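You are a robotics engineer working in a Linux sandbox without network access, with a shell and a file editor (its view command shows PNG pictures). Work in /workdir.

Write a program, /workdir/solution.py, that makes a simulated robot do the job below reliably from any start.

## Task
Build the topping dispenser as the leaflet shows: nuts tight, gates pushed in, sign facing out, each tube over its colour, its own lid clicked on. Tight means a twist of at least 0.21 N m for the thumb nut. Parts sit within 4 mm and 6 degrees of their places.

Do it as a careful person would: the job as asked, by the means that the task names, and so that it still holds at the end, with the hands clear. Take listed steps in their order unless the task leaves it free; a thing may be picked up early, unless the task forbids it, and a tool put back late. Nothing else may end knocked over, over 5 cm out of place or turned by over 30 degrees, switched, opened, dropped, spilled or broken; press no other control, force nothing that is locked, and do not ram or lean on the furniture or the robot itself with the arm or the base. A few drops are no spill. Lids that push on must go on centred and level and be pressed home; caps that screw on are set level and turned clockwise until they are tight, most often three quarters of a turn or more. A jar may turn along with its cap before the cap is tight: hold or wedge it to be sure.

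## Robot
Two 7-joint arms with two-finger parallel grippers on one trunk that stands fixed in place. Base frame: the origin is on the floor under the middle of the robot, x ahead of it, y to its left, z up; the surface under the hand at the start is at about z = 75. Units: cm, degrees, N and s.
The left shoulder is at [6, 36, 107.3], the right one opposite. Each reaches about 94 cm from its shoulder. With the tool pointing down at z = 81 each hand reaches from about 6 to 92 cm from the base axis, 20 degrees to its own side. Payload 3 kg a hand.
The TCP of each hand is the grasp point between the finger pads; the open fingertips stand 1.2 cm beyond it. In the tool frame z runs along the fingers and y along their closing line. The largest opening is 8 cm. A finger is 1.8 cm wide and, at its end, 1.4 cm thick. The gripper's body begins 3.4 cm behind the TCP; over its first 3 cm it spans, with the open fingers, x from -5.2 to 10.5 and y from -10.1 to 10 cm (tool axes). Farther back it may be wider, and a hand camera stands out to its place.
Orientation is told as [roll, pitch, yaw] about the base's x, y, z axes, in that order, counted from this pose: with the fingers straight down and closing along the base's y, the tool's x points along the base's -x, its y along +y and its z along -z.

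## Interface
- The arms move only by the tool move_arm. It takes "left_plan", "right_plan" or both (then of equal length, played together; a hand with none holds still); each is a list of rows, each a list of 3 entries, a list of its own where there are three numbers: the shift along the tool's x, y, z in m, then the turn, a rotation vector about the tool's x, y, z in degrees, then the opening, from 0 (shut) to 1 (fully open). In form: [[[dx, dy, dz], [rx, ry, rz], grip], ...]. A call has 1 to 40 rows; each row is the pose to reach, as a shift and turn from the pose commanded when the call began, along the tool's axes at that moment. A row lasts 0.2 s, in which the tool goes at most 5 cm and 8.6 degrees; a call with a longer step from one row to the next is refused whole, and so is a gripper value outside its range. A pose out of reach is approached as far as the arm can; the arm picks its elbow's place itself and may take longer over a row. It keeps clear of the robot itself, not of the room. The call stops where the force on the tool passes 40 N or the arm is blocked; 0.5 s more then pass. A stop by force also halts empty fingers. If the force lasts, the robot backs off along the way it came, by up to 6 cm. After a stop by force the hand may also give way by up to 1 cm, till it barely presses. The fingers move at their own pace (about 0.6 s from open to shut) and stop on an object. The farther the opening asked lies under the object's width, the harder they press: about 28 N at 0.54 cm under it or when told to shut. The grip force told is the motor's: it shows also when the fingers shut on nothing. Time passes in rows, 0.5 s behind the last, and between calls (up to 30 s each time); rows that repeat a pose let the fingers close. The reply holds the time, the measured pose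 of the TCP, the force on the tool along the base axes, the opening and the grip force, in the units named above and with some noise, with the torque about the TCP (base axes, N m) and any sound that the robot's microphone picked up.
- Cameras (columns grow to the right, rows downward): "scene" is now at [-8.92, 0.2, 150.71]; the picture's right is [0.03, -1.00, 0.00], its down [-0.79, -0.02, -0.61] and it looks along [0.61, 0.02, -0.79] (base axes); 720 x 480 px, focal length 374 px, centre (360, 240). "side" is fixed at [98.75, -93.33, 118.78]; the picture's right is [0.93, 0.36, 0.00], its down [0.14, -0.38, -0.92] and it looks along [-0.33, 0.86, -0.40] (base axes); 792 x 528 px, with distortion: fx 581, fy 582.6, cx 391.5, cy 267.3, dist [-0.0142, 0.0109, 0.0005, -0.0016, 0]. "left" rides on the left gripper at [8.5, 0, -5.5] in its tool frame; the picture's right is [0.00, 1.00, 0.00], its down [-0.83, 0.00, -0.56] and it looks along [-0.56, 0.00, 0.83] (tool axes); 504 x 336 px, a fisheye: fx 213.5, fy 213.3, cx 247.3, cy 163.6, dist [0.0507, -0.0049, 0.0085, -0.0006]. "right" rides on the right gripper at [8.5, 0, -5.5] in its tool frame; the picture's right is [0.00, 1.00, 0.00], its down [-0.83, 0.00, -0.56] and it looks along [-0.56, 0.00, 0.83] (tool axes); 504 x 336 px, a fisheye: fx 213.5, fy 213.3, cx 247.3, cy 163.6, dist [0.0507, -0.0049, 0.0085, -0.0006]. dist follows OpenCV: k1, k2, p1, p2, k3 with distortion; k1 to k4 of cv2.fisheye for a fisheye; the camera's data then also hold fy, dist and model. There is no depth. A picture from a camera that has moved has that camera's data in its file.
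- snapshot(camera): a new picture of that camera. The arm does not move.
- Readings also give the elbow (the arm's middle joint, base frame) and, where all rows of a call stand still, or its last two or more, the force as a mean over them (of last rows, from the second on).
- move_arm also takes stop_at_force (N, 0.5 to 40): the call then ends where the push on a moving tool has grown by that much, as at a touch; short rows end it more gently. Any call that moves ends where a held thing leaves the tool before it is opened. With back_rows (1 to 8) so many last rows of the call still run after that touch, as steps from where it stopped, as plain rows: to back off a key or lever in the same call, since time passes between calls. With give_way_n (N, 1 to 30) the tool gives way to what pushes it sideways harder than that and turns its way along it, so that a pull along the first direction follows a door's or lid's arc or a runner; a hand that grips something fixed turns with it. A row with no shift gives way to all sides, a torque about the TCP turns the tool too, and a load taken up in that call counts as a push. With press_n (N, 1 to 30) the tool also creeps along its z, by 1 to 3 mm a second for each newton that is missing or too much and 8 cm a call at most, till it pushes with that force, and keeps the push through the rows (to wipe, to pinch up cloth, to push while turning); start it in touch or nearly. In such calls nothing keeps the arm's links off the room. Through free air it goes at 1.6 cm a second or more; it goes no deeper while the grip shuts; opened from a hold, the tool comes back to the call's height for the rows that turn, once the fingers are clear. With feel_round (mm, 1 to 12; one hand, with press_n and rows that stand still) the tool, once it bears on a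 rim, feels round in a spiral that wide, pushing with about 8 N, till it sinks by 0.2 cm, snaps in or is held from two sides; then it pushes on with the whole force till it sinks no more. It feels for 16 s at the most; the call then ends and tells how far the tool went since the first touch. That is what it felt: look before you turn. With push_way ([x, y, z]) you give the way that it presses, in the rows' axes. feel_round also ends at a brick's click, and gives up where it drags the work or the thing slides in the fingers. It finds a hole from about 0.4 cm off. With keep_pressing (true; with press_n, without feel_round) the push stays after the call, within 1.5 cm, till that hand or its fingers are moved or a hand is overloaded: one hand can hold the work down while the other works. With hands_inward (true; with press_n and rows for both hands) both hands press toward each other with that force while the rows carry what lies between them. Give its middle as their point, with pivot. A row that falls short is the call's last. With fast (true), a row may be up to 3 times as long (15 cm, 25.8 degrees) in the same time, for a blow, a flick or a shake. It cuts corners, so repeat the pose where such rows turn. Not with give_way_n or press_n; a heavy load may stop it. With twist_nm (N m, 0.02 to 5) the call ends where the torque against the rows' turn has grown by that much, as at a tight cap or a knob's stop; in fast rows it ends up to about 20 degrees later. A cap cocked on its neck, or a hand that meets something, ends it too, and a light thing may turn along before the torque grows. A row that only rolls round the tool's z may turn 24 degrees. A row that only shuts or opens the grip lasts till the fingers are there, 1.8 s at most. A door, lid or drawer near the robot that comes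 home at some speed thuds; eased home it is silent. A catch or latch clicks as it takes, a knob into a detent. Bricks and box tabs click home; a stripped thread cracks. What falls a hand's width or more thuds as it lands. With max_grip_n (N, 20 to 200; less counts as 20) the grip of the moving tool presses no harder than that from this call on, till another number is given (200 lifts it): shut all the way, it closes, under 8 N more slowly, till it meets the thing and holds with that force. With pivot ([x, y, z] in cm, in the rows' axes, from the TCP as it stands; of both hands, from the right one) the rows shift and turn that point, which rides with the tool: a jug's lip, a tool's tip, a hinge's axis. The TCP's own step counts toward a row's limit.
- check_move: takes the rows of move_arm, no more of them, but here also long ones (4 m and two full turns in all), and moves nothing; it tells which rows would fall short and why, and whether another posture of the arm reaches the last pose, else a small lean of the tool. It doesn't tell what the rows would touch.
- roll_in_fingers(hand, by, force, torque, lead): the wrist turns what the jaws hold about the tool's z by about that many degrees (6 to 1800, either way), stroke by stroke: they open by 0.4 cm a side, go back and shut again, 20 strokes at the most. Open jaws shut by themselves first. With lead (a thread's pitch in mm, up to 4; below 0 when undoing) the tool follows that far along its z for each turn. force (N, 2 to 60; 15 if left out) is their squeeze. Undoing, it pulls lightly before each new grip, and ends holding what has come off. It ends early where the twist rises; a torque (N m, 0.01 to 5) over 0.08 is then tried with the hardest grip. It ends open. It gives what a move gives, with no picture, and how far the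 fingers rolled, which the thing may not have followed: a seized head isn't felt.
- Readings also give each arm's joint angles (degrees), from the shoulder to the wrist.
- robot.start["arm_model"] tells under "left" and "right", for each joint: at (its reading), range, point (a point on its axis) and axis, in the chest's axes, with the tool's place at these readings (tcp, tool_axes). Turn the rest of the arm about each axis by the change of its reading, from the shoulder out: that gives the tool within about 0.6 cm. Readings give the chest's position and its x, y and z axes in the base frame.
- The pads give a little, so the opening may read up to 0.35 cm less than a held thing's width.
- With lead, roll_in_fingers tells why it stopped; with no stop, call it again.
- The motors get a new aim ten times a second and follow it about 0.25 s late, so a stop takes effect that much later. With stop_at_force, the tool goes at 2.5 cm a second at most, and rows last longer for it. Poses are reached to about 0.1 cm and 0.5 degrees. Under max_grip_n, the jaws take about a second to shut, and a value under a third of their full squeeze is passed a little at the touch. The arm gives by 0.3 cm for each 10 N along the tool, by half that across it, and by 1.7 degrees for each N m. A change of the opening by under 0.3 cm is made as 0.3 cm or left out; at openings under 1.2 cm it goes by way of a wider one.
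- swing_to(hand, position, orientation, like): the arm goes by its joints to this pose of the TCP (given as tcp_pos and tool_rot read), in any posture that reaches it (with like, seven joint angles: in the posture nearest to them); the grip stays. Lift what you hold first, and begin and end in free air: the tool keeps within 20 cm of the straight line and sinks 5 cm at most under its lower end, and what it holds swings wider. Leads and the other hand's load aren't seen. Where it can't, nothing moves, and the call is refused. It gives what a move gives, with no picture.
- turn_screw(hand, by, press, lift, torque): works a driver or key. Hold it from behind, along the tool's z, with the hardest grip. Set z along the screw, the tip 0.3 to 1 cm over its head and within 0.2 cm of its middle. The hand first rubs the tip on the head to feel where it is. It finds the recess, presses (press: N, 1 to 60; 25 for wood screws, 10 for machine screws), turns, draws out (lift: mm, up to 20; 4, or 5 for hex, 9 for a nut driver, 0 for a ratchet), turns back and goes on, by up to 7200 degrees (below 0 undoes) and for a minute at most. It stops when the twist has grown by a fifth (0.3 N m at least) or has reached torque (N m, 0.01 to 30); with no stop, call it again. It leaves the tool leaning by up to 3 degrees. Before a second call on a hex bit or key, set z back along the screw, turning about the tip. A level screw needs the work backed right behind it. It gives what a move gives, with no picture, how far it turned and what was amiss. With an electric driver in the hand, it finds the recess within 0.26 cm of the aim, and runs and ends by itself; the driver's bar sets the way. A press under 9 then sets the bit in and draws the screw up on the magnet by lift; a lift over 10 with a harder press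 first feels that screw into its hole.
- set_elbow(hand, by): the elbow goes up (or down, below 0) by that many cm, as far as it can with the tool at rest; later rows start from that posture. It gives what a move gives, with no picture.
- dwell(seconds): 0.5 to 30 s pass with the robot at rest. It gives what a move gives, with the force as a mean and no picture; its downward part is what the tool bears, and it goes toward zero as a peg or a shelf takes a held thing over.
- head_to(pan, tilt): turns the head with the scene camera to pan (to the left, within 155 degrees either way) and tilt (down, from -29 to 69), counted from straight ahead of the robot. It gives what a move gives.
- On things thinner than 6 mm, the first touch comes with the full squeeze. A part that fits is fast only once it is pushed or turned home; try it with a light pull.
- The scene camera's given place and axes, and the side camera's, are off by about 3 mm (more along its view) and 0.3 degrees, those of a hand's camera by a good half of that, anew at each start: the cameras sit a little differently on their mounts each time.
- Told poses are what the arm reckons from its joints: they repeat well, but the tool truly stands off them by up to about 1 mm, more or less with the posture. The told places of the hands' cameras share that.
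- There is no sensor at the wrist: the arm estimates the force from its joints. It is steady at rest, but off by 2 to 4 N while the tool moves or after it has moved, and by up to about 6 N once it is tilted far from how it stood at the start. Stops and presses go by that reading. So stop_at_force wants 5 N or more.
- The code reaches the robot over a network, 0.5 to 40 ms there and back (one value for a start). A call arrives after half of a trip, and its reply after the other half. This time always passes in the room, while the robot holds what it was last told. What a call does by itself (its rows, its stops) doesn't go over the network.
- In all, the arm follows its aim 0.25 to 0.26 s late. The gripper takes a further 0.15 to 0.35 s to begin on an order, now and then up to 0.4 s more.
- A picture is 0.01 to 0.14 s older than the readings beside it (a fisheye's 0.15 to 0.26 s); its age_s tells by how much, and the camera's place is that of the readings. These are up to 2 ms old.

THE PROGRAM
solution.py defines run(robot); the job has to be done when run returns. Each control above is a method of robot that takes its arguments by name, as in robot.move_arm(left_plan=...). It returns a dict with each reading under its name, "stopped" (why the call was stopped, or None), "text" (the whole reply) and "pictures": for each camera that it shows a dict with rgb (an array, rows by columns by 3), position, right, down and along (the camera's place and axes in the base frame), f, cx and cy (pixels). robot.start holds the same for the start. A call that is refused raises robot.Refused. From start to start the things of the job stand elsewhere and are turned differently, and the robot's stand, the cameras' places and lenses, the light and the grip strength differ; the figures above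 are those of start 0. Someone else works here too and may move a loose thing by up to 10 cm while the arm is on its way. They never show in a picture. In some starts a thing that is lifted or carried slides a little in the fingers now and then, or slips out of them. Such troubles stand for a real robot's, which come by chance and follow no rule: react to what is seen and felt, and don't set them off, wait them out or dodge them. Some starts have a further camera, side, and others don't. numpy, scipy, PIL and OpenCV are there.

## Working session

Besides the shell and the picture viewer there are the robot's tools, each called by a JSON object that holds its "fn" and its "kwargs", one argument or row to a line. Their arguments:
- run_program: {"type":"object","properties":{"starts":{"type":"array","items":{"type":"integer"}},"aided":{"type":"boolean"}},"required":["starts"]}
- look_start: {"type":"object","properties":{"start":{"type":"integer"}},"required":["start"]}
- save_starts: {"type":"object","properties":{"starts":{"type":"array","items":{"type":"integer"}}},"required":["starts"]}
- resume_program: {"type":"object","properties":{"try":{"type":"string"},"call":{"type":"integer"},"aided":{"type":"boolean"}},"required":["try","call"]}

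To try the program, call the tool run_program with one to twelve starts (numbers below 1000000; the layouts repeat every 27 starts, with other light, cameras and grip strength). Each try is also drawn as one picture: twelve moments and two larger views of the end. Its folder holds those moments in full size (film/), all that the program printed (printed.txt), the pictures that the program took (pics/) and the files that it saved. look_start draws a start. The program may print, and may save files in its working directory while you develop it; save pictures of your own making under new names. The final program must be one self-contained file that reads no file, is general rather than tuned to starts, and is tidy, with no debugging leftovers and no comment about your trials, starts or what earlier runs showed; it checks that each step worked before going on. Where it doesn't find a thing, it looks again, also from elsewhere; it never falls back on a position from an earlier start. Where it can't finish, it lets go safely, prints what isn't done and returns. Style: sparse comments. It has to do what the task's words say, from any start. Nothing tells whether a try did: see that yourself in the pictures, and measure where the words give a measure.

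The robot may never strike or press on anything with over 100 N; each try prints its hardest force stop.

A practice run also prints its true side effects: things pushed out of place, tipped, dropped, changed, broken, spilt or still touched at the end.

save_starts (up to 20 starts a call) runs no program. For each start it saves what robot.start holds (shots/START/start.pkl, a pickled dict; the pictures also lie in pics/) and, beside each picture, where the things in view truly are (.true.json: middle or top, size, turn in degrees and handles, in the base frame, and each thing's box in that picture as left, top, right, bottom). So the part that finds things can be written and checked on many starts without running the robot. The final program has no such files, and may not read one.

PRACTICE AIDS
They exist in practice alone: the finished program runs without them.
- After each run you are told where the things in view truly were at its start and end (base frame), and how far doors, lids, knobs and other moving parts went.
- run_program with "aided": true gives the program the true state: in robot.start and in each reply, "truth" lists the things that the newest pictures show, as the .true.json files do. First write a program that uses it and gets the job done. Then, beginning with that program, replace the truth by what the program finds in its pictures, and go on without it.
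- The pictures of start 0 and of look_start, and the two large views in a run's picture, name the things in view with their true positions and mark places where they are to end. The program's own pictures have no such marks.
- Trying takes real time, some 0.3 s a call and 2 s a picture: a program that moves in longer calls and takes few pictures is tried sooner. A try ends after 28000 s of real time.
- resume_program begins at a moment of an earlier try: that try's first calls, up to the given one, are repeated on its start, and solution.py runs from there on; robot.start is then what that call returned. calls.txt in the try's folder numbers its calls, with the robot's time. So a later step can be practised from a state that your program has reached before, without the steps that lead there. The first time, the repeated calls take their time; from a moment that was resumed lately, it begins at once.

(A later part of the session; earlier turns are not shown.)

View /workdir/runs/049_start177/film.png

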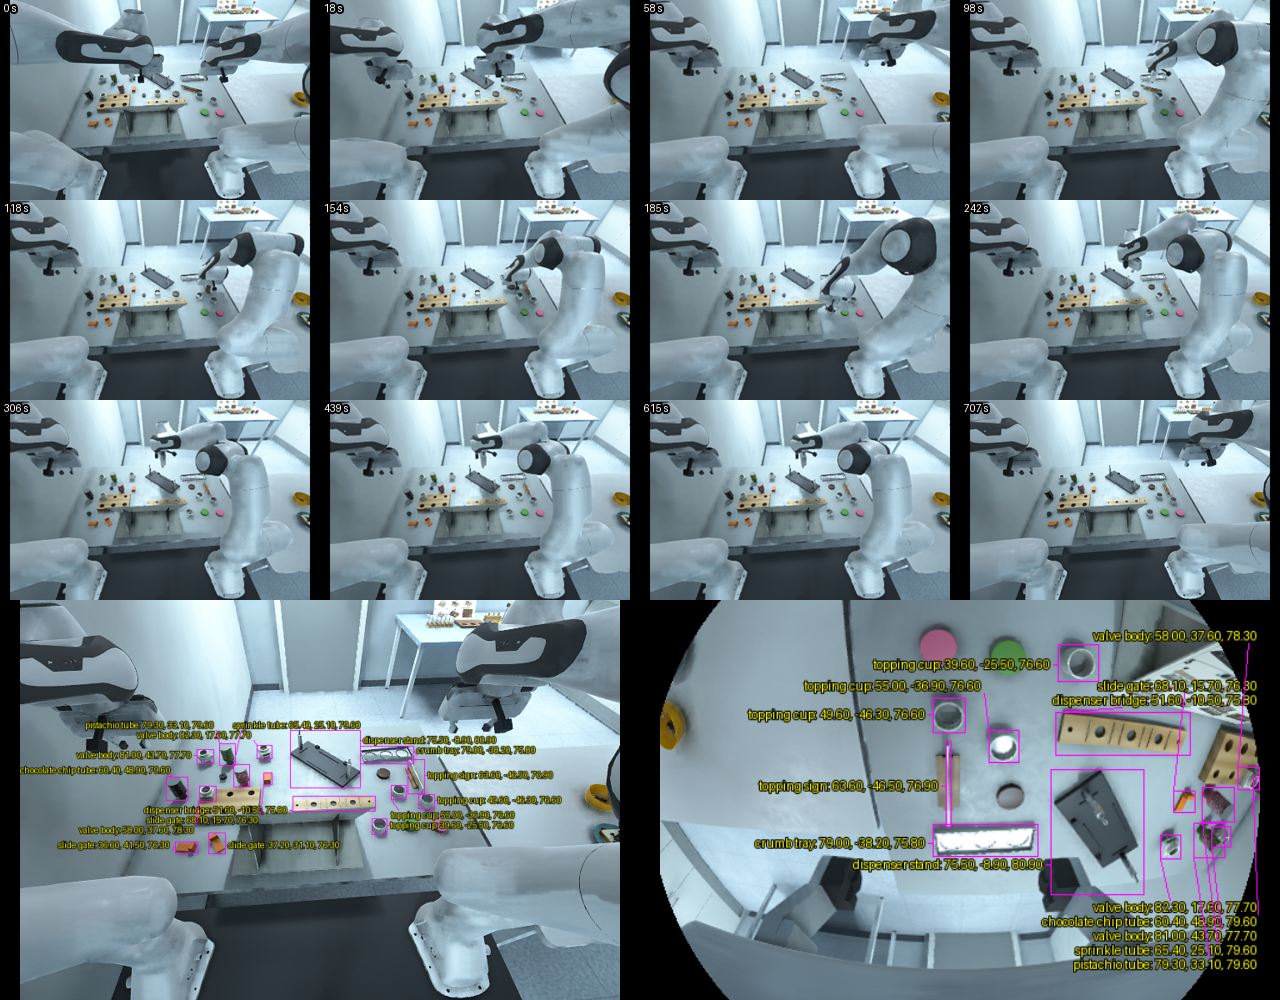

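View /workdir/runs/049_start185/film.png

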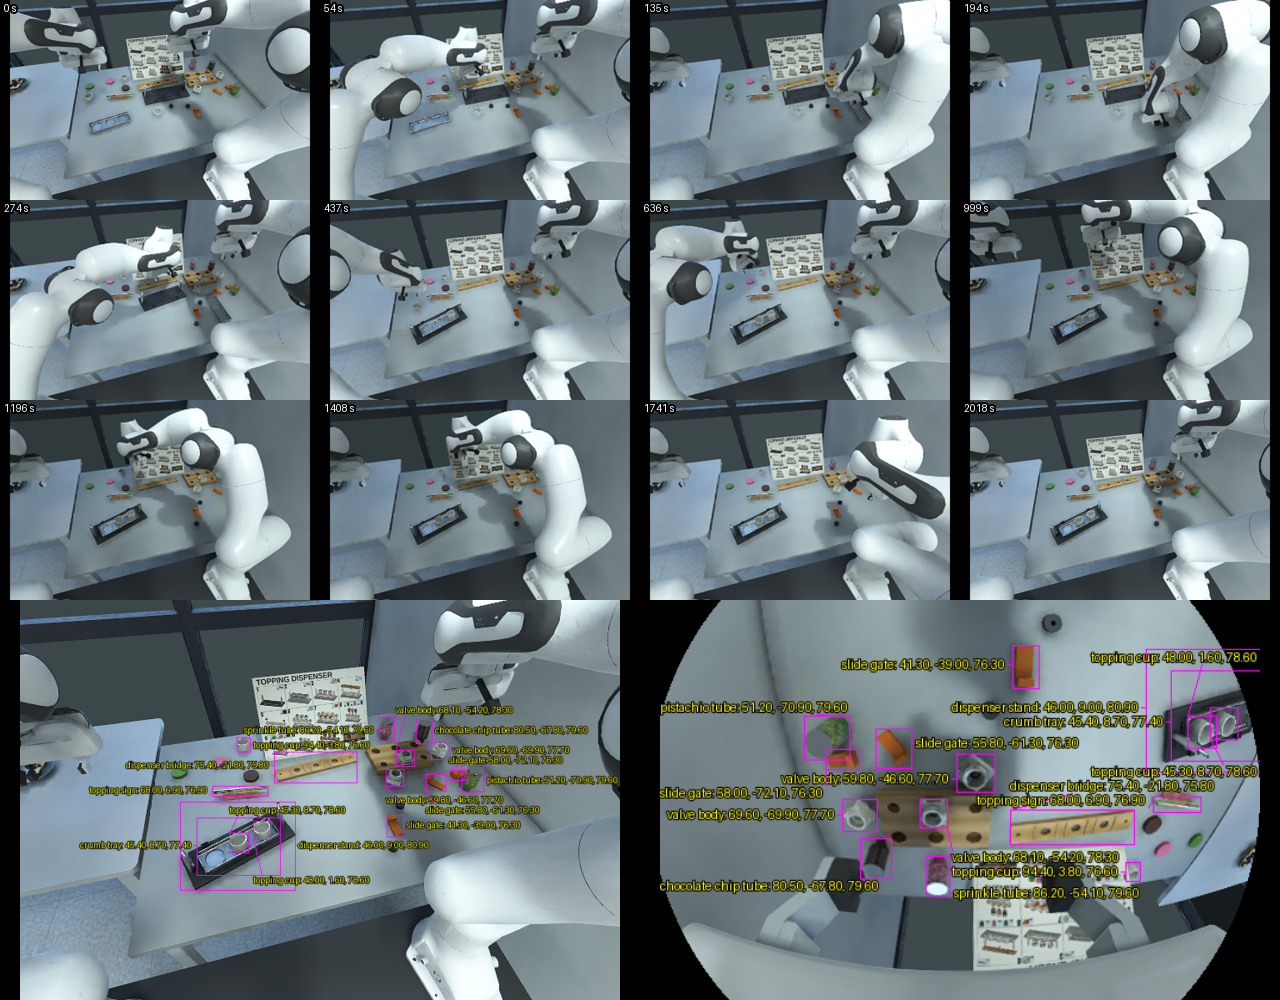

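```bash
cd /workdir && sed -n '/STEP 1 /,$p' runs/049_start177/log.txt | grep -vE "refit|elbow|move_arm|swing_to" | cut -c1-330 | head -50; sed -n 330,575p src/60_plan.py
```

```text
[34 153s] STEP 1 stand
[34 229s]  stand (80.81 -4.67 75.00|42.9 t0.0) [('towed', -1, '(75.35 -9.41 75.00|42.7 t0.0)'), ('swung', 1, '(63.00 -4.00 75.00|90.0 t0.0)')] ['brown lid', 'cup', 'thumb nut', 'sign holder']
[34 232s]  take sign holder (64.03 -32.56 75.00|62.4 t0.0) right Grip(centre=(0, 0, 1.95), width=1.9, yaws=(0, 180), cost=0, play=1.6, pitches=(-20, 20), rough=False, slant=(0, 0, 0)) lean 0 0.67
[46 252s]   gripped 1.84 22.8 [-0.4 -1.1  1. ] [ 0.02  0.03 -0.03 -0.22  0.    0.11]
[47 253s]   carry [0, 0, 0, 0, 0, 0, 0, 0, 0, 0, 0] 
[49 260s]   hold [-0.  0.] 0.61 gap 1.84
[53 270s]  take brown lid (59.71 -19.01 75.00|-0.0 t0.0) right Grip(centre=(0, 0, 1.4), width=5.6, yaws=(0,), cost=0.0, play=1.6, pitches=(-180, 180), rough=False, slant=(0, 0, 0)) lean 0 0.52
[64 286s]   gripped 5.62 18.4 [-0.2 -0.3 -1.7] [ 0.   -0.01  0.1   0.32 -0.02 -0.  ]
[65 288s]   carry [0, 0, 0, 1, 1, 1, 1] 
[67 292s]   hold [-0.01  0.  ] 0.64 gap 5.62
[71 305s]  take cup (60.85 -4.08 75.00|0.0 t0.0) right Grip(centre=(0, 0, 2.95), width=4.9, yaws=(0,), cost=0.0, play=1.6, pitches=(-180, 180), rough=False, slant=(0, 0, 0)) lean 20 2.82
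[81 318s]   gripped 4.84 17.9 [ 1.8 -0.5 -0.5] [-0.01 -0.01 -0.01 -0.27  0.01 -0.23]
[82 326s]   carry [2, 3, 6, 6, 4, 4, 4, 4, 4, 4, 4, 2, 1, 1] 
[84 333s]   hold [0.05 0.01] 0.51 gap 4.84
[88 362s]  take thumb nut (59.90 7.05 75.00|0.0 t0.0) left Grip(centre=(0, 0, 1.6), width=2.95, yaws=(0,), cost=0.0, play=1.6, pitches=(-180, 180), rough=False, slant=(0, 0, 0)) lean 0 0.51
[98 379s]   gripped 2.88 18.7 [ 0.1 -0.9  2.2] [-0.   -0.01  0.01  0.35 -0.2  -0.11]
[99 386s]   carry [0, 0, 1, 2, 2, 2, 2, 6, 6, 6, 6, 6, 4, 2, 1] 
[101 394s]   hold [-0.06 -0.  ] 0.65 gap 2.88
[112 414s]   draw towed right (80.77 -4.70 75.00|43.0 t0.0) (75.35 -9.41 75.00|42.7 t0.0) 1.78
[123 448s]  stand (75.56 -8.94 75.00|43.0 t0.0) [('towed', -1, '(75.24 -9.30 75.00|43.2 t0.0)'), ('swung', 1, '(63.00 -4.00 75.00|90.0 t0.0)')] []
[123 489s]  stand (75.56 -8.94 75.00|43.0 t0.0) [('towed', -1, '(75.24 -9.30 75.00|43.2 t0.0)'), ('swung', 1, '(63.00 -4.00 75.00|90.0 t0.0)')] []
[123 525s]  stand (75.56 -8.94 75.00|43.0 t0.0) [('towed', -1, '(75.24 -9.30 75.00|43.2 t0.0)'), ('swung', 1, '(63.00 -4.00 75.00|90.0 t0.0)')] []
[123 555s]  stand (75.56 -8.94 75.00|43.0 t0.0) [('towed', -1, '(75.24 -9.30 75.00|43.2 t0.0)'), ('swung', 1, '(63.00 -4.00 75.00|90.0 t0.0)')] []
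[123 558s] TROUBLE the stand doesn't come within reach
[130 617s]  stand (75.55 -8.95 75.00|43.0 t0.0) [('towed', -1, '(75.24 -9.29 75.00|43.2 t0.0)'), ('swung', 1, '(63.00 -4.00 75.00|90.0 t0.0)')] []
[130 633s]  stand (75.55 -8.95 75.00|43.0 t0.0) [('towed', -1, '(75.24 -9.29 75.00|43.2 t0.0)'), ('swung', 1, '(63.00 -4.00 75.00|90.0 t0.0)')] []
[130 670s]  stand (75.55 -8.95 75.00|43.0 t0.0) [('towed', -1, '(75.24 -9.29 75.00|43.2 t0.0)'), ('swung', 1, '(63.00 -4.00 75.00|90.0 t0.0)')] []
[130 697s]  stand (75.55 -8.95 75.00|43.0 t0.0) [('towed', -1, '(75.24 -9.29 75.00|43.2 t0.0)'), ('swung', 1, '(63.00 -4.00 75.00|90.0 t0.0)')] []
[130 731s]  stand (75.55 -8.95 75.00|43.0 t0.0) [('towed', -1, '(75.24 -9.29 75.00|43.2 t0.0)'), ('swung', 1, '(63.00 -4.00 75.00|90.0 t0.0)')] []
[130 734s] TROUBLE the stand doesn't come within reach
[137 769s]  stand (75.56 -8.93 75.00|43.0 t0.0) [('towed', -1, '(75.24 -9.29 75.00|43.2 t0.0)'), ('swung', 1, '(63.00 -4.00 75.00|90.0 t0.0)')] []
[137 791s]  stand (75.56 -8.93 75.00|43.0 t0.0) [('towed', -1, '(75.24 -9.29 75.00|43.2 t0.0)'), ('swung', 1, '(63.00 -4.00 75.00|90.0 t0.0)')] []
[137 812s]  stand (75.56 -8.93 75.00|43.0 t0.0) [('towed', -1, '(75.24 -9.29 75.00|43.2 t0.0)'), ('swung', 1, '(63.00 -4.00 75.00|90.0 t0.0)')] []
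[137 835s]  stand (75.56 -8.93 75.00|43.0 t0.0) [('towed', -1, '(75.24 -9.29 75.00|43.2 t0.0)'), ('swung', 1, '(63.00 -4.00 75.00|90.0 t0.0)')] []
[137 859s]  stand (75.56 -8.93 75.00|43.0 t0.0) [('towed', -1, '(75.24 -9.29 75.00|43.2 t0.0)'), ('swung', 1, '(63.00 -4.00 75.00|90.0 t0.0)')] []
[137 861s] TROUBLE the stand doesn't come within reach
[144 904s]  stand (75.56 -8.93 75.00|43.0 t0.0) [('towed', -1, '(75.24 -9.29 75.00|43.2 t0.0)'), ('swung', 1, '(63.00 -4.00 75.00|90.0 t0.0)')] []
[144 920s]  stand (75.56 -8.93 75.00|43.0 t0.0) [('towed', -1, '(75.24 -9.29 75.00|43.2 t0.0)'), ('swung', 1, '(63.00 -4.00 75.00|90.0 t0.0)')] []
[144 932s]  stand (75.56 -8.93 75.00|43.0 t0.0) [('towed', -1, '(75.24 -9.29 75.00|43.2 t0.0)'), ('swung', 1, '(63.00 -4.00 75.00|90.0 t0.0)')] []
[144 943s]  stand (75.56 -8.93 75.00|43.0 t0.0) [('towed', -1, '(75.24 -9.29 75.00|43.2 t0.0)'), ('swung', 1, '(63.00 -4.00 75.00|90.0 t0.0)')] []
[144 954s]  stand (75.56 -8.93 75.00|43.0 t0.0) [('towed', -1, '(75.24 -9.29 75.00|43.2 t0.0)'), ('swung', 1, '(63.00 -4.00 75.00|90.0 t0.0)')] []
[144 955s] TROUBLE the stand doesn't come within reach
[151 986s]  stand (75.56 -8.92 75.00|43.0 t0.0) [('towed', -1, '(75.24 -9.29 75.00|43.3 t0.0)'), ('swung', 1, '(63.00 -4.00 75.00|90.0 t0.0)')] []
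[151 997s]  stand (75.56 -8.92 75.00|43.0 t0.0) [('towed', -1, '(75.24 -9.29 75.00|43.3 t0.0)'), ('swung', 1, '(63.00 -4.00 75.00|90.0 t0.0)')] []
[151 1011s]  stand (75.56 -8.92 75.00|43.0 t0.0) [('towed', -1, '(75.24 -9.29 75.00|43.3 t0.0)'), ('swung', 1, '(63.00 -4.00 75.00|90.0 t0.0)')] []
[151 1023s]  stand (75.56 -8.92 75.00|43.0 t0.0) [('towed', -1, '(75.24 -9.29 75.00|43.3 t0.0)'), ('swung', 1, '(63.00 -4.00 75.00|90.0 t0.0)')] []
[151 1035s]  stand (75.56 -8.92 75.00|43.0 t0.0) [('towed', -1, '(75.24 -9.29 75.00|43.3 t0.0)'), ('swung', 1, '(63.00 -4.00 75.00|90.0 t0.0)')] []
[151 1036s] TROUBLE the stand doesn't come within reach
[158 1066s]  stand (75.52 -8.95 75.00|43.0 t0.0) [('towed', -1, '(75.24 -9.29 75.00|43.2 t0.0)'), ('swung', 1, '(63.00 -4.00 75.00|90.0 t0.0)')] []
[158 1076s]  stand (75.52 -8.95 75.00|43.0 t0.0) [('towed', -1, '(75.24 -9.29 75.00|43.2 t0.0)'), ('swung', 1, '(63.00 -4.00 75.00|90.0 t0.0)')] []

    def vacancy(self, thing, reserved):
        """A place for a large part, and the fewest small ones that have to leave it."""
        loose, source, options = self.bench.loose, self.site(thing), []
        bare = self.imagined(self.bench.others(*loose))
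        for pose in bare.resting_places(thing, np.eye(4), [thing.centre], reserved, [source.takers()]):
            place = Thing(thing.kind, pose)
            options.append((place, [other for other in loose if place.distance(other.surface(40)).min() < 2]))
        for place, tenants in sorted(options, key=lambda option: len(option[1])):
            if self.grasp(source, self.site(thing, place.pose, ignored=tenants, foreseen=[self.dispenser])):
                return place, tenants
        raise Trouble(f"there is no place to put the {thing.kind.name} aside")

    def parking(self, hand):
        """A free place on the table for a hand's load as it is held."""
        thing = hand.load
        rests = [np.eye(4), *map(thing.kind.resting, thing.kind.tipped)]
        for rest in sorted(rests, key=lambda rest: lean_of(rest @ inverse(hand.hold))):
            for pose in itertools.islice(self.resting_places(thing, rest, [thing.centre], teams=[[hand]]), 400):
                for symmetry in thing.kind.symmetries:
                    site, tool = self.site(thing, pose @ symmetry), pose @ symmetry @ inverse(hand.hold)
                    if site.strain(hand, tool) < np.inf and site.crowding(hand, raised(tool, 0.3), hand.gap + 1) < 5:
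                        return pose @ symmetry
        raise Trouble(f"there is no place to put the {thing.kind.name} down")

    def crowders(self, thing):
        """The fewest neighbours that have to go before a thing can be taken, small ones if they will do."""
        for kinds, makeshift in itertools.product((SMALL, (*SMALL, TRAY, BRIDGE, HOLDER)), (False, True)):
            near = sorted((other for other in self.bench.every(*kinds) if other is not thing and not other.parent),
                          key=lambda other: thing.distance(other.surface(60)).min())
            if self.site(thing, ignored=near, makeshift=makeshift).open():
                for group in (group for count in range(4) for group in itertools.combinations(near[:5], count)):
                    if self.site(thing, ignored=group, makeshift=makeshift).open():
                        return group
        return ()

    def ways_out(self, thing):
        """Straight slides that bring a part to where it can be taken, the shortest first."""
        skin, things, ways = thing.surface(150) + 0.1 * UP, self.site(thing).things, []
        least = np.minimum(self.rig.rooms(balls(skin, 0.01), things), 0) - 0.4
        edges = [yaw_of(other.pose) for other in things if other.kind not in SMALL and other.distance(skin).min() < 2]
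        for yaw in [*range(0, 360, 20), *(edge + k * 90 for edge in edges for k in range(4))]:
            for way in np.outer(range(1, 31), turn(z=yaw)[:3, 0]):
                if (self.rig.rooms(balls(skin + way, 0.01), things) < least).any():
                    break
                if (round(np.linalg.norm(way)) % 4 == 0 and on_table(self.bench.table, skin + way, 4)
                        and self.site(thing, shift(*way) @ thing.pose, 45).open()):
                    ways.append(way)
                    break
        return sorted(ways, key=np.linalg.norm)

    def stroke(self, thing):
        """The best stroke that brings a part on toward a place where it can be taken, or None."""
        skin, strokes = thing.surface(), []
        top = skin[skin[:, 2] > skin[:, 2].max() - 0.1]

        @lru_cache(maxsize=None)
        def starts(*point):
            tools = [tips_at(point, yaw, pitch) for yaw in range(0, 360, 15) for pitch in PITCHES if abs(pitch) < 55]
            site = self.site(thing)
            options = [(site.effort(hand, tool), hand, tool) for hand, tool in itertools.product(self.rig.hands, tools)]
            return sorted((option for option in options if option[0] < np.inf), key=lambda option: option[0])

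        def along(way, point, extra):
            sites = {share: self.site(thing, shift(*share * way) @ thing.pose) for share in (1, 0.67, 0.33)}
            for cost, hand, tool in starts(*point):
                for share, site in sites.items():
                    cost += cost < np.inf and site.effort(hand, shift(*share * way) @ tool) / 3
                if cost < np.inf:
                    yield Stroke(cost + extra, hand, tool, way, point[2] > top[:, 2].max())

        for count, whole in enumerate(self.ways_out(thing)):
            ahead, length = unit(whole), np.linalg.norm(whole)
            rear = thing.centre - (((thing.centre - skin) @ ahead).max() + 1.9) * ahead
            points = [] if thing.kind.long else [((*rear[:2], skin[:, 2].min() + 0.5), 0)]
            points += [(top[cdist([thing.centre + step * ahead], top).argmin()] + 0.3 * UP, 3 + step) for step in (0, 1.6)]
            for point, extra in points:
                strokes += itertools.islice(along(ahead * min(length, 8), point, extra + length / 2), 4)
            if strokes and count >= 3:
                break
        return min(strokes, key=lambda stroke: stroke.cost, default=None)

    def braces(self, hand, seat, hold, least_room):
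        """Poses in which a hand's fingertips bear on the dispenser, clear of the other hand as it fills a seat."""
        rig, stand = self.rig, self.bench.the(STAND).pose
        start, end = [seat.pose(short) @ inverse(hold) for short in (seat.depth + 1.5, -0.5)]
        push = [raised(start, 6), start, *between(start, end, 3.6, 5), raised(end, 4)]
        pusher = np.vstack([coarse(rig.other(hand).balls(tool, 5)) for tool in push])
        middle, things, options = apply(inverse(stand), end[:3, 3])[0], [self.bench.wall, *self.bench.things], []
        for (x, y, z, cost), side, yaw, pitch in itertools.product(BRACES, SIDES, range(0, 360, 30), range(-60, 61, 15)):
            tool = stand @ tips_at((side * x, y, z), yaw, pitch)
            if min(hand.slack(tool), hand.slack(raised(tool, 8))) > 1 and abs(side * x - middle) > 3:
                own = np.vstack([coarse(hand.balls(raised(tool, height), BRACE_GAP)) for height in (0, 3)])
                if (room := min(clearance(own, pusher), 4)) > least_room:
                    lever = 3 * (abs(side * x - middle) > 16)
                    options.append((cost + lever + 6 / room + (pitch / 45) ** 2 + 1 / hand.slack(tool), tool))
        for _, tool in sorted(options, key=lambda option: option[0]):
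            own = hand.balls(raised(tool, 0.4), BRACE_GAP)
            if min(over_table(own), *rig.rooms(own, things)) > 0.9 and rig.free_above(own, things, 0.6):
                yield tool

    def sign_team(self, stand, wider=0.0):
        """The tools in the sign's frame as the backs of two open fingers press on its ends, clear of the bridge."""
        ends = {hand: hand.side * np.sign(stand[1, 0]) for hand in self.rig.hands}
        return {hand: pointing_down((end * (SIGN_SPAN + wider), -1.25, 2.75), 90 - end * SIGN_SPLAY, -SIGN_LEAN)
                for hand, end in ends.items()}

    def stand_slack(self, stand):
        """The least reach that the arms have to spare in the steps, with the stand in this pose."""
        slack = min(hand.slack(raised(stand @ IN_CLIPS @ offset, height))
                    for hand, offset in self.sign_team(stand).items() for height in (0, 8))
        for x, z in itertools.product((-POST_X, 0, POST_X), (4, 30)):
            if slack > 0:
                tool = pointing_down(apply(stand, (x, 0, z)))
                slack = min(slack, max(hand.slack(tool) for hand in self.rig.hands) - 2)
        return slack

    def in_reach(self, stand, room):
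        """Whether the hands have reach and room to spare for building on a stand in this pose."""
        if self.stand_slack(stand) < room + 0.3:
            return False
        tools = {hand: stand @ IN_CLIPS @ offset for hand, offset in self.sign_team(stand).items()}
        own = np.vstack([hand.balls(tool, FULLY_OPEN) for hand, tool in tools.items()])
        things = [self.bench.wall, *self.bench.every(LEAFLET, RACK)]
        turning = np.vstack([circle(*post_of(stand, side) + 7 * UP, 10.8, 2)[:, :3] for side in SIDES])
        return (self.rig.rooms(np.vstack([own, balls(turning, 0.1)]), things).min() > room
                and self.rig.arms_apart(tools) > 1 + room)

    def post_grip(self, draw):
        """A hand and its path that lead a post through a draw, closing along the drag, which is most along the stand."""
        posts = np.array([post_of(pose, draw.side) for pose in draw.poses])
        drags = [way + 3 * (way @ pose[:3, 0]) * pose[:3, 0] for way, pose in zip(np.gradient(posts, axis=0), draw.poses)]
        headings = [np.degrees(np.arctan2(y, x)) for x, y, _ in drags]
        things = [self.bench.wall, *self.bench.every(*FURNITURE, TUBE)]
        for pitch, hand, yaw in itertools.product((0, -15, 15, -30, 30), self.rig.hands, (-90, 90)):
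            path = [pointing_down(post, heading + yaw, pitch) for post, heading in zip(posts, headings)]
            checked = path[::3] + [path[-1], raised(path[0], 8), raised(path[-1], 8)]
            if (all(hand.slack(tool) > 0.8 for tool in checked)
                    and all(self.rig.rooms(hand.balls(tool, 4), things).min() > 0.8 for tool in checked)):
                return hand, path
        return None, None

    def in_the_way(self, poses, margin=1.5):
        things = self.bench.others(self.bench.the(STAND))
        skins = [thing.surface(int(12 * thing.kind.shape.radius)) for thing in things]
        points, base = np.vstack(skins), STAND.shape.solids[0]
        room = np.min([base.distance(apply(inverse(pose), points) * (1, 1, 0)) for pose in poses[::-3]], axis=0)
        owners = np.repeat(np.arange(len(things)), list(map(len, skins)))
        before = base.distance(apply(inverse(poses[0]), points) * (1, 1, 0))
        return list({things[k].parent or things[k]: k for k in owners[room < np.minimum(margin, before - 0.2)]})

    def passable(self, poses, kinds=FURNITURE):
        return not any(thing.kind in kinds for thing in self.in_the_way(poses))

    def stand_ways(self, first, goals):
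        """Ways that begin with the given draws and go on to a goal, with the parts in their way, the easiest first."""
        start = first[-1].poses[-1] if first else self.bench.the(STAND).pose
        queue = sorted((post_travel(start, goal), k, side, None) for k, goal in enumerate(goals) for side in SIDES)
        while queue:
            length, k, side, way = heapq.heappop(queue)
            if way:
                yield way
                continue
            tow = Draw(towed, side, start, goals[k])
            draws = [*first, tow, Draw(swung, -side, tow.poses[-1], goals[k])]
            if self.passable(passed_by(draws), FIXTURES):
                blocking = self.in_the_way(passed_by(draws))
                cost = length + sum(45 if thing.kind is HOLDER else 5 + 2 * thing.kind.shape.radius for thing in blocking)
                heapq.heappush(queue, (cost, k, side, (draws, blocking)))

    def openings(self, stand, goals):
        """Draws that may bring the stand out of a tight spot, beginning with none."""
        def possible(course, start, ends):
            draws = [Draw(course, side, start, end) for end in ends for side in SIDES]
            return [draw for draw in draws if self.passable(draw.poses) and self.post_grip(draw)[0]]

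        def swings(start):
            return possible(swung, start, [start @ turn(z=way * angle) for angle in (25, 50, 80) for way in SIDES])

        yield []
        tows = possible(towed, stand, [shift(*12 * turn(z=yaw)[:3, 0]) @ stand for yaw in range(90, 271, 45)])
        ways = [[draw] for draw in tows + swings(stand)] + [[tow, swing] for tow in tows for swing in swings(tow.poses[-1])]
        yield from sorted(ways, key=lambda way: 40 * len(way) + min(post_travel(way[-1].poses[-1], goal) for goal in goals))

    def suits_holder(self, stand, room):
        """Whether a dispenser in this pose lets the sign be taken and its holder be put back."""
        later, holder = self.finished(stand), self.bench.the(HOLDER)
        home = Thing(HOLDER, holder.pose if self.holder_home is None else self.holder_home)
        return (Thing(STAND, stand).distance(home.surface(100)).min() > 0.3 and later.site(holder, home.pose).open()
                and later.holder_move(room))

    def stand_move(self):
        """Draws that bring the stand within reach, and the parts to clear away before."""
        stand = self.bench.the(STAND).pose
        poses = [shift(x, y, stand[2, 3]) @ turn(z=side * 90 + yaw) for x in np.arange(45, 77, 1.5)
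                 for y in range(-24, 25, 2) for side in SIDES for yaw in range(-30, 31, 10)]
        for room in (1.5, 0.9):
            goals, unfit = [pose for pose in poses if self.in_reach(pose, room) and self.passable([stand, pose])], set()
            for first in self.openings(stand, goals) if goals else ():
                for draws, blocking in self.stand_ways(first, goals):
                    if id(draws[-1].goal) not in unfit and all(self.post_grip(draw)[0] for draw in draws):
                        if self.suits_holder(draws[-1].goal, min(room, 1.2)):
                            return draws, blocking
                        unfit.add(id(draws[-1].goal))
        raise Trouble("there is no place for the stand")

    def sign_in_reach(self, pose, room):
        """Whether both hands can take the sign in this pose."""
        stand, sign = self.bench.the(STAND).pose, self.bench.the(SIGN)
        things = [self.bench.wall, *self.bench.others(sign, self.bench.the(HOLDER))]
        tools = {hand: pose @ offset for hand, offset in self.sign_team(stand, 1).items()}
        return (all(hand.slack(raised(tool, height)) > room for hand, tool in tools.items() for height in (0, 6))
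                and all(self.rig.rooms(hand.balls(tool, FULLY_OPEN), things).min() > room for hand, tool in tools.items())
                and self.rig.arms_apart(tools) > 1.2 + room
                and all(self.rig.free_above(hand.balls(tool, FULLY_OPEN), things, 0.7 * room) for hand, tool in tools.items()))

    def over_sign(self, pose):
        return {hand: raised(pose @ offset, 4) for hand, offset in self.sign_team(self.bench.the(STAND).pose, 1).items()}

    def sign_way(self, start):
        """Whether the hands have free ways to the sign in this pose, and on with it to its clips."""
        rig, stand = self.rig, self.bench.the(STAND).pose
        return (sum(apart(start, pose)[0] < 6 for pose in self.sign_tries) < 2
                and rig.route(self.sign_team(stand), raised(start, 2), raised(stand @ IN_CLIPS, 3), self.bench.the(SIGN))
                and rig.file_in(self.over_sign(start)))

    def holder_move(self, *rooms):
        """A move of the holder that brings the sign within reach of both hands, with as much room as can be."""
        holder, stand = self.bench.the(HOLDER), self.bench.the(STAND).pose
        source, sign = self.site(holder), inverse(holder.pose) @ self.bench.the(SIGN).pose
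        skin, dead_ends = thinned(self.bench.whole(holder).shape.skin, 150), []
        turns = [turn(z=90 * np.sign(stand[1, 0]) + yaw) for yaw in sorted(range(-40, 41, 8), key=abs)]
        points = [point for point in self.bench.free_spots(holder, [holder.centre], (), 1.5)
                  if all(np.linalg.norm(point - hand.shoulder) < 95 for hand in self.rig.hands)]
        for room, point, rotation in itertools.product(rooms if source.open() else (), points, turns):
            pose = shift(*point) @ rotation
            if (all(np.linalg.norm(point - end) > 2 * room for end in dead_ends) and self.sign_in_reach(pose @ sign, room)
                    and self.rig.rooms(balls(apply(pose, skin), 0.01), source.things).min() > 1
                    and (grasp := self.grasp(source, self.site(holder, pose)))):
                if self.sign_way(pose @ sign) and self.can_carry(holder, grasp):
                    return grasp
                dead_ends.append(point)
        return None
```

```bash
cd /workdir && awk -F'[][ ]' '$2>=196 && $2<=300' runs/049_start185/log.txt | grep -vE "elbow|swing_to" | cut -c1-250 | head -100
```

```text
[200 662s]     move_arm {'max_grip_n': 20} left [61.18, 21.69, 77.92] F [-0.5, -0.2, 1.2] T [0.08, -0.08, -0.13] gap 4.78 left joints allow a turn about the tool's z of: [250.0, -160.0]
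[200 662s]   gripped 4.78 15.9 [-0.5 -0.2  1.2] [-0.04 -0.04 -0.03  0.12  0.07  0.1 ]
[201 666s]   carry [0, 0, 3, 5, 6, 6, 8] 
[204 672s]   hold [-0.05 -0.01] 0.55 gap 4.78
[204 673s]   refit crumb tray (45.36 8.71 76.60|110.9 t0.0) [ 0.03 -0.04  0.    0.    0.   -0.02] 0.64
[206 676s]   hold [-0.01  0.01] 0.53 gap 4.78
[206 677s]   refit crumb tray (45.38 8.71 76.60|110.9 t0.0) [0.02 0.   0.   0.   0.   0.  ] 0.63
[207 679s]     move_arm {'max_grip_n': 200, 'stop_at_force': 12} left [45.34, 8.72, 81.28] F [-1.5, -0.9, 2.2] T [0.25, -0.26, 0.12] gap 4.78 left joints allow a turn about the tool's z of: [280.0, -140.0]
[211 684s]     move_arm {'stop_at_force': 7} left [45.32, 8.71, 79.92] F [-1.3, -0.4, 2.0] T [0.18, -0.13, 0.14] gap 4.78 left joints allow a turn about the tool's z of: [280.0, -140.0] | stopped in row 9 (left hand): the force on the tool changed by
[211 684s]   short -0.00
[212 686s]     move_arm {'max_grip_n': 200} left [45.32, 8.7, 79.93] F [-1.3, -0.3, 1.8] T [0.09, -0.22, 0.07] gap 5.98 left joints allow a turn about the tool's z of: [280.0, -140.0]
[214 688s]   seated [-0.1  -0.    0.01  0.06  0.07  0.  ] 0.63
[214 688s] STEP 5 cup
[214 716s]  take cup (86.96 2.06 75.00|0.0 t0.0) left Grip(centre=(0, 0, 3.25), width=4.9, yaws=(0,), cost=0.3, play=1.6, pitches=(-180, 180), rough=False, slant=(0, 0, 0)) lean 38 10.55
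[216 723s]     move_arm {'max_grip_n': 200} left [86.99, 2.0, 89.9] F [-1.7, 0.2, 0.8] T [0.02, -0.1, -0.07] gap 7.98 left joints allow a turn about the tool's z of: [200.0, -170.0]
[217 724s]   refit pink lid (86.29 13.40 75.00|-0.0 t0.0) [0. 0. 0. 0. 0. 0.] 0.00
[217 724s]   refit brown lid (75.90 2.61 75.00|0.0 t0.0) [0. 0. 0. 0. 0. 0.] 0.00
[217 724s]   refit cup (86.90 2.05 75.00|0.0 t0.0) [-0.06 -0.01  0.    0.    0.    0.  ] 0.66
[218 726s]     move_arm {'stop_at_force': 14} left [86.89, 2.04, 83.44] F [-1.9, -0.1, 0.4] T [0.08, -0.1, 0.15] gap 7.98 left joints allow a turn about the tool's z of: [190.0, -170.0]
[219 727s]   refit pink lid (86.28 13.32 75.00|-0.0 t0.0) [-0.01 -0.08  0.    0.    0.   -0.  ] 0.56
[219 727s]   refit brown lid (76.08 2.71 75.00|0.0 t0.0) [ 0.17  0.11  0.    0.    0.   -0.  ] 0.53
[219 727s]   refit cup (86.95 2.01 75.00|0.0 t0.0) [ 0.05 -0.04  0.    0.    0.    0.  ] 0.57
[220 727s]     move_arm {'max_grip_n': 200} left [86.89, 2.07, 83.42] F [-1.7, -0.2, -0.3] T [0.02, -0.19, 0.17] gap 6.49 left joints allow a turn about the tool's z of: [190.0, -170.0]
[221 728s]     move_arm {'stop_at_force': 14} left [86.93, 2.03, 81.8] F [-0.9, 0.4, 0.5] T [0.01, -0.08, 0.0] gap 6.49 left joints allow a turn about the tool's z of: [190.0, -170.0]
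[222 730s]     move_arm {'stop_at_force': 6} left [86.93, 1.94, 78.27] F [-0.5, -0.1, 0.9] T [0.21, 0.13, 0.09] gap 6.49 left joints allow a turn about the tool's z of: [190.0, -170.0]
[224 732s]     move_arm {'max_grip_n': 20} left [86.96, 2.07, 78.27] F [-0.3, -0.9, 0.8] T [0.19, -0.1, 0.14] gap 0.00 left joints allow a turn about the tool's z of: [190.0, -170.0]
[224 732s]   gripped 0.00 21.2 [-0.3 -0.9  0.8] [ 0.01  0.06  0.02 -0.24  0.1  -0.11]
[225 732s]     move_arm {'max_grip_n': 200} left [86.98, 2.09, 78.27] F [-0.3, -1.1, 0.7] T [0.19, -0.1, 0.15] gap 6.51 left joints allow a turn about the tool's z of: [190.0, -170.0]
[225 732s] TROUBLE the fingers didn't shut well on the cup
[226 733s]     move_arm {'max_grip_n': 200} left [86.98, 2.08, 78.27] F [-0.4, -1.1, 0.9] T [0.2, -0.11, 0.15] gap 6.51 left joints allow a turn about the tool's z of: [190.0, -170.0]
[228 734s]     move_arm {'max_grip_n': 200} right [45.94, -50.11, 111.79] F [-2.0, 0.5, -0.5] T [-0.13, -0.08, 0.01] gap 1.47 right joints allow a turn about the tool's z of: [140.0, -240.0]
[231 737s]     move_arm {'max_grip_n': 200} left [46.01, 8.79, 95.06] F [-2.7, 0.4, 1.4] T [0.03, -0.32, -0.09] gap 8.00 left joints allow a turn about the tool's z of: [200.0, -110.0]
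[236 745s]   refit stand (45.97 8.91 75.00|110.7 t0.0) [-0.02 -0.08  0.    0.    0.    0.03] 0.64
[242 755s]   refit pink lid (86.30 13.44 75.00|0.0 t0.0) [0.02 0.12 0.   0.   0.   0.  ] 0.76
[242 755s]   refit brown lid (75.94 2.68 75.00|-0.0 t0.0) [-0.14 -0.03  0.    0.    0.   -0.  ] 0.77
[242 772s]   searched cup [86.95  2.01 76.58] [('(86.95 2.01 75.00|0.0 t0.0)', 1.0), ('(94.36 3.78 75.00|0.0 t0.0)', 0.59)]
[248 784s]   refit pink lid (86.24 13.48 75.00|0.0 t0.0) [-0.06  0.04  0.    0.    0.   -0.  ] 0.75
[248 798s]   searched cup [94.36  3.78 76.58] [('(94.36 3.78 75.00|0.0 t0.0)', 0.59), ('(94.39 3.77 75.00|0.0 t0.0)', 0.61)]
[248 828s] TROUBLE there is no way to take the cup
[249 837s]     move_arm {'max_grip_n': 200} right [45.94, -50.11, 111.79] F [-1.8, 0.8, -0.4] T [-0.11, 0.0, -0.03] gap 1.47 right joints allow a turn about the tool's z of: [140.0, -240.0]
[255 850s]   refit stand (45.99 8.93 75.00|110.8 t0.0) [0.02 0.01 0.   0.   0.   0.02] 0.64
[261 859s]   refit pink lid (86.30 13.44 75.00|0.0 t0.0) [ 0.06 -0.04  0.    0.    0.    0.01] 0.75
[261 871s]   searched cup [94.39  3.77 76.58] [('(94.39 3.77 75.00|0.0 t0.0)', 1.0), ('(94.39 3.75 75.00|0.0 t0.0)', 0.6)]
[261 883s]   searched cup [94.38  3.75 76.58] [('(94.38 3.75 75.00|0.0 t0.0)', 0.6), ('(94.39 3.75 75.00|0.0 t0.0)', 0.6)]
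[261 892s]   searched cup [98.18  2.29 76.58] [('(98.18 2.29 75.00|0.0 t0.0)', 0.31), ('(94.38 3.75 75.00|0.0 t0.0)', 0.6)]
[261 912s] TROUBLE there is no way to take the cup
[262 925s]     move_arm {'max_grip_n': 200} right [45.94, -50.11, 111.79] F [-2.2, -0.2, 0.9] T [0.01, -0.06, -0.05] gap 1.47 right joints allow a turn about the tool's z of: [140.0, -240.0]
[268 935s]   refit stand (45.96 8.92 75.00|110.8 t0.0) [-0.03 -0.    0.    0.    0.   -0.01] 0.64
[274 945s]   refit pink lid (86.31 13.47 75.00|0.0 t0.0) [0.01 0.03 0.   0.   0.   0.  ] 0.78
[274 950s]   searched cup [94.39  3.75 76.58] [('(94.39 3.75 75.00|0.0 t0.0)', 1.0), ('(94.40 3.80 75.00|0.0 t0.0)', 0.59)]
[274 956s]   searched cup [94.39  3.8  76.58] [('(94.39 3.80 75.00|0.0 t0.0)', 0.58), ('(94.40 3.80 75.00|0.0 t0.0)', 0.59)]
[274 962s]   searched cup [97.89  2.8  76.58] [('(97.89 2.80 75.00|-0.0 t0.0)', 0.32), ('(94.40 3.80 75.00|0.0 t0.0)', 0.59)]
[277 973s]     move_arm {'max_grip_n': 200} right [79.67, -17.77, 95.06] F [-2.1, 1.1, -1.0] T [-0.04, -0.01, -0.04] gap 8.00 right joints allow a turn about the tool's z of: [130.0, -220.0]
[282 984s]   searched cup [ 99.09 -12.97  77.95] [('(100.13 -11.79 77.95|-41.4 t90.0)', 0.26), ('(98.87 -14.69 77.47|144.9 t95.4)', 0.35)]
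[282 992s]   searched cup [96.49 -5.05 77.08] [('(96.49 -5.05 78.65|-0.0 t180.0)', 0.24), ('(97.26 0.31 78.15|0.0 t180.0)', 0.29)]
[289 1008s]   refit pink lid (86.25 13.48 75.00|0.0 t0.0) [-0.06  0.01  0.    0.    0.   -0.  ] 0.76
[289 1016s]   searched cup [94.4   3.8  76.58] [('(94.40 3.80 75.00|0.0 t0.0)', 0.59), ('(94.42 3.77 75.00|0.0 t0.0)', 0.61)]
[289 1031s] TROUBLE there is no way to take the cup
[295 1049s]   refit stand (45.97 8.93 75.00|110.8 t0.0) [0.01 0.01 0.   0.   0.   0.01] 0.63
```

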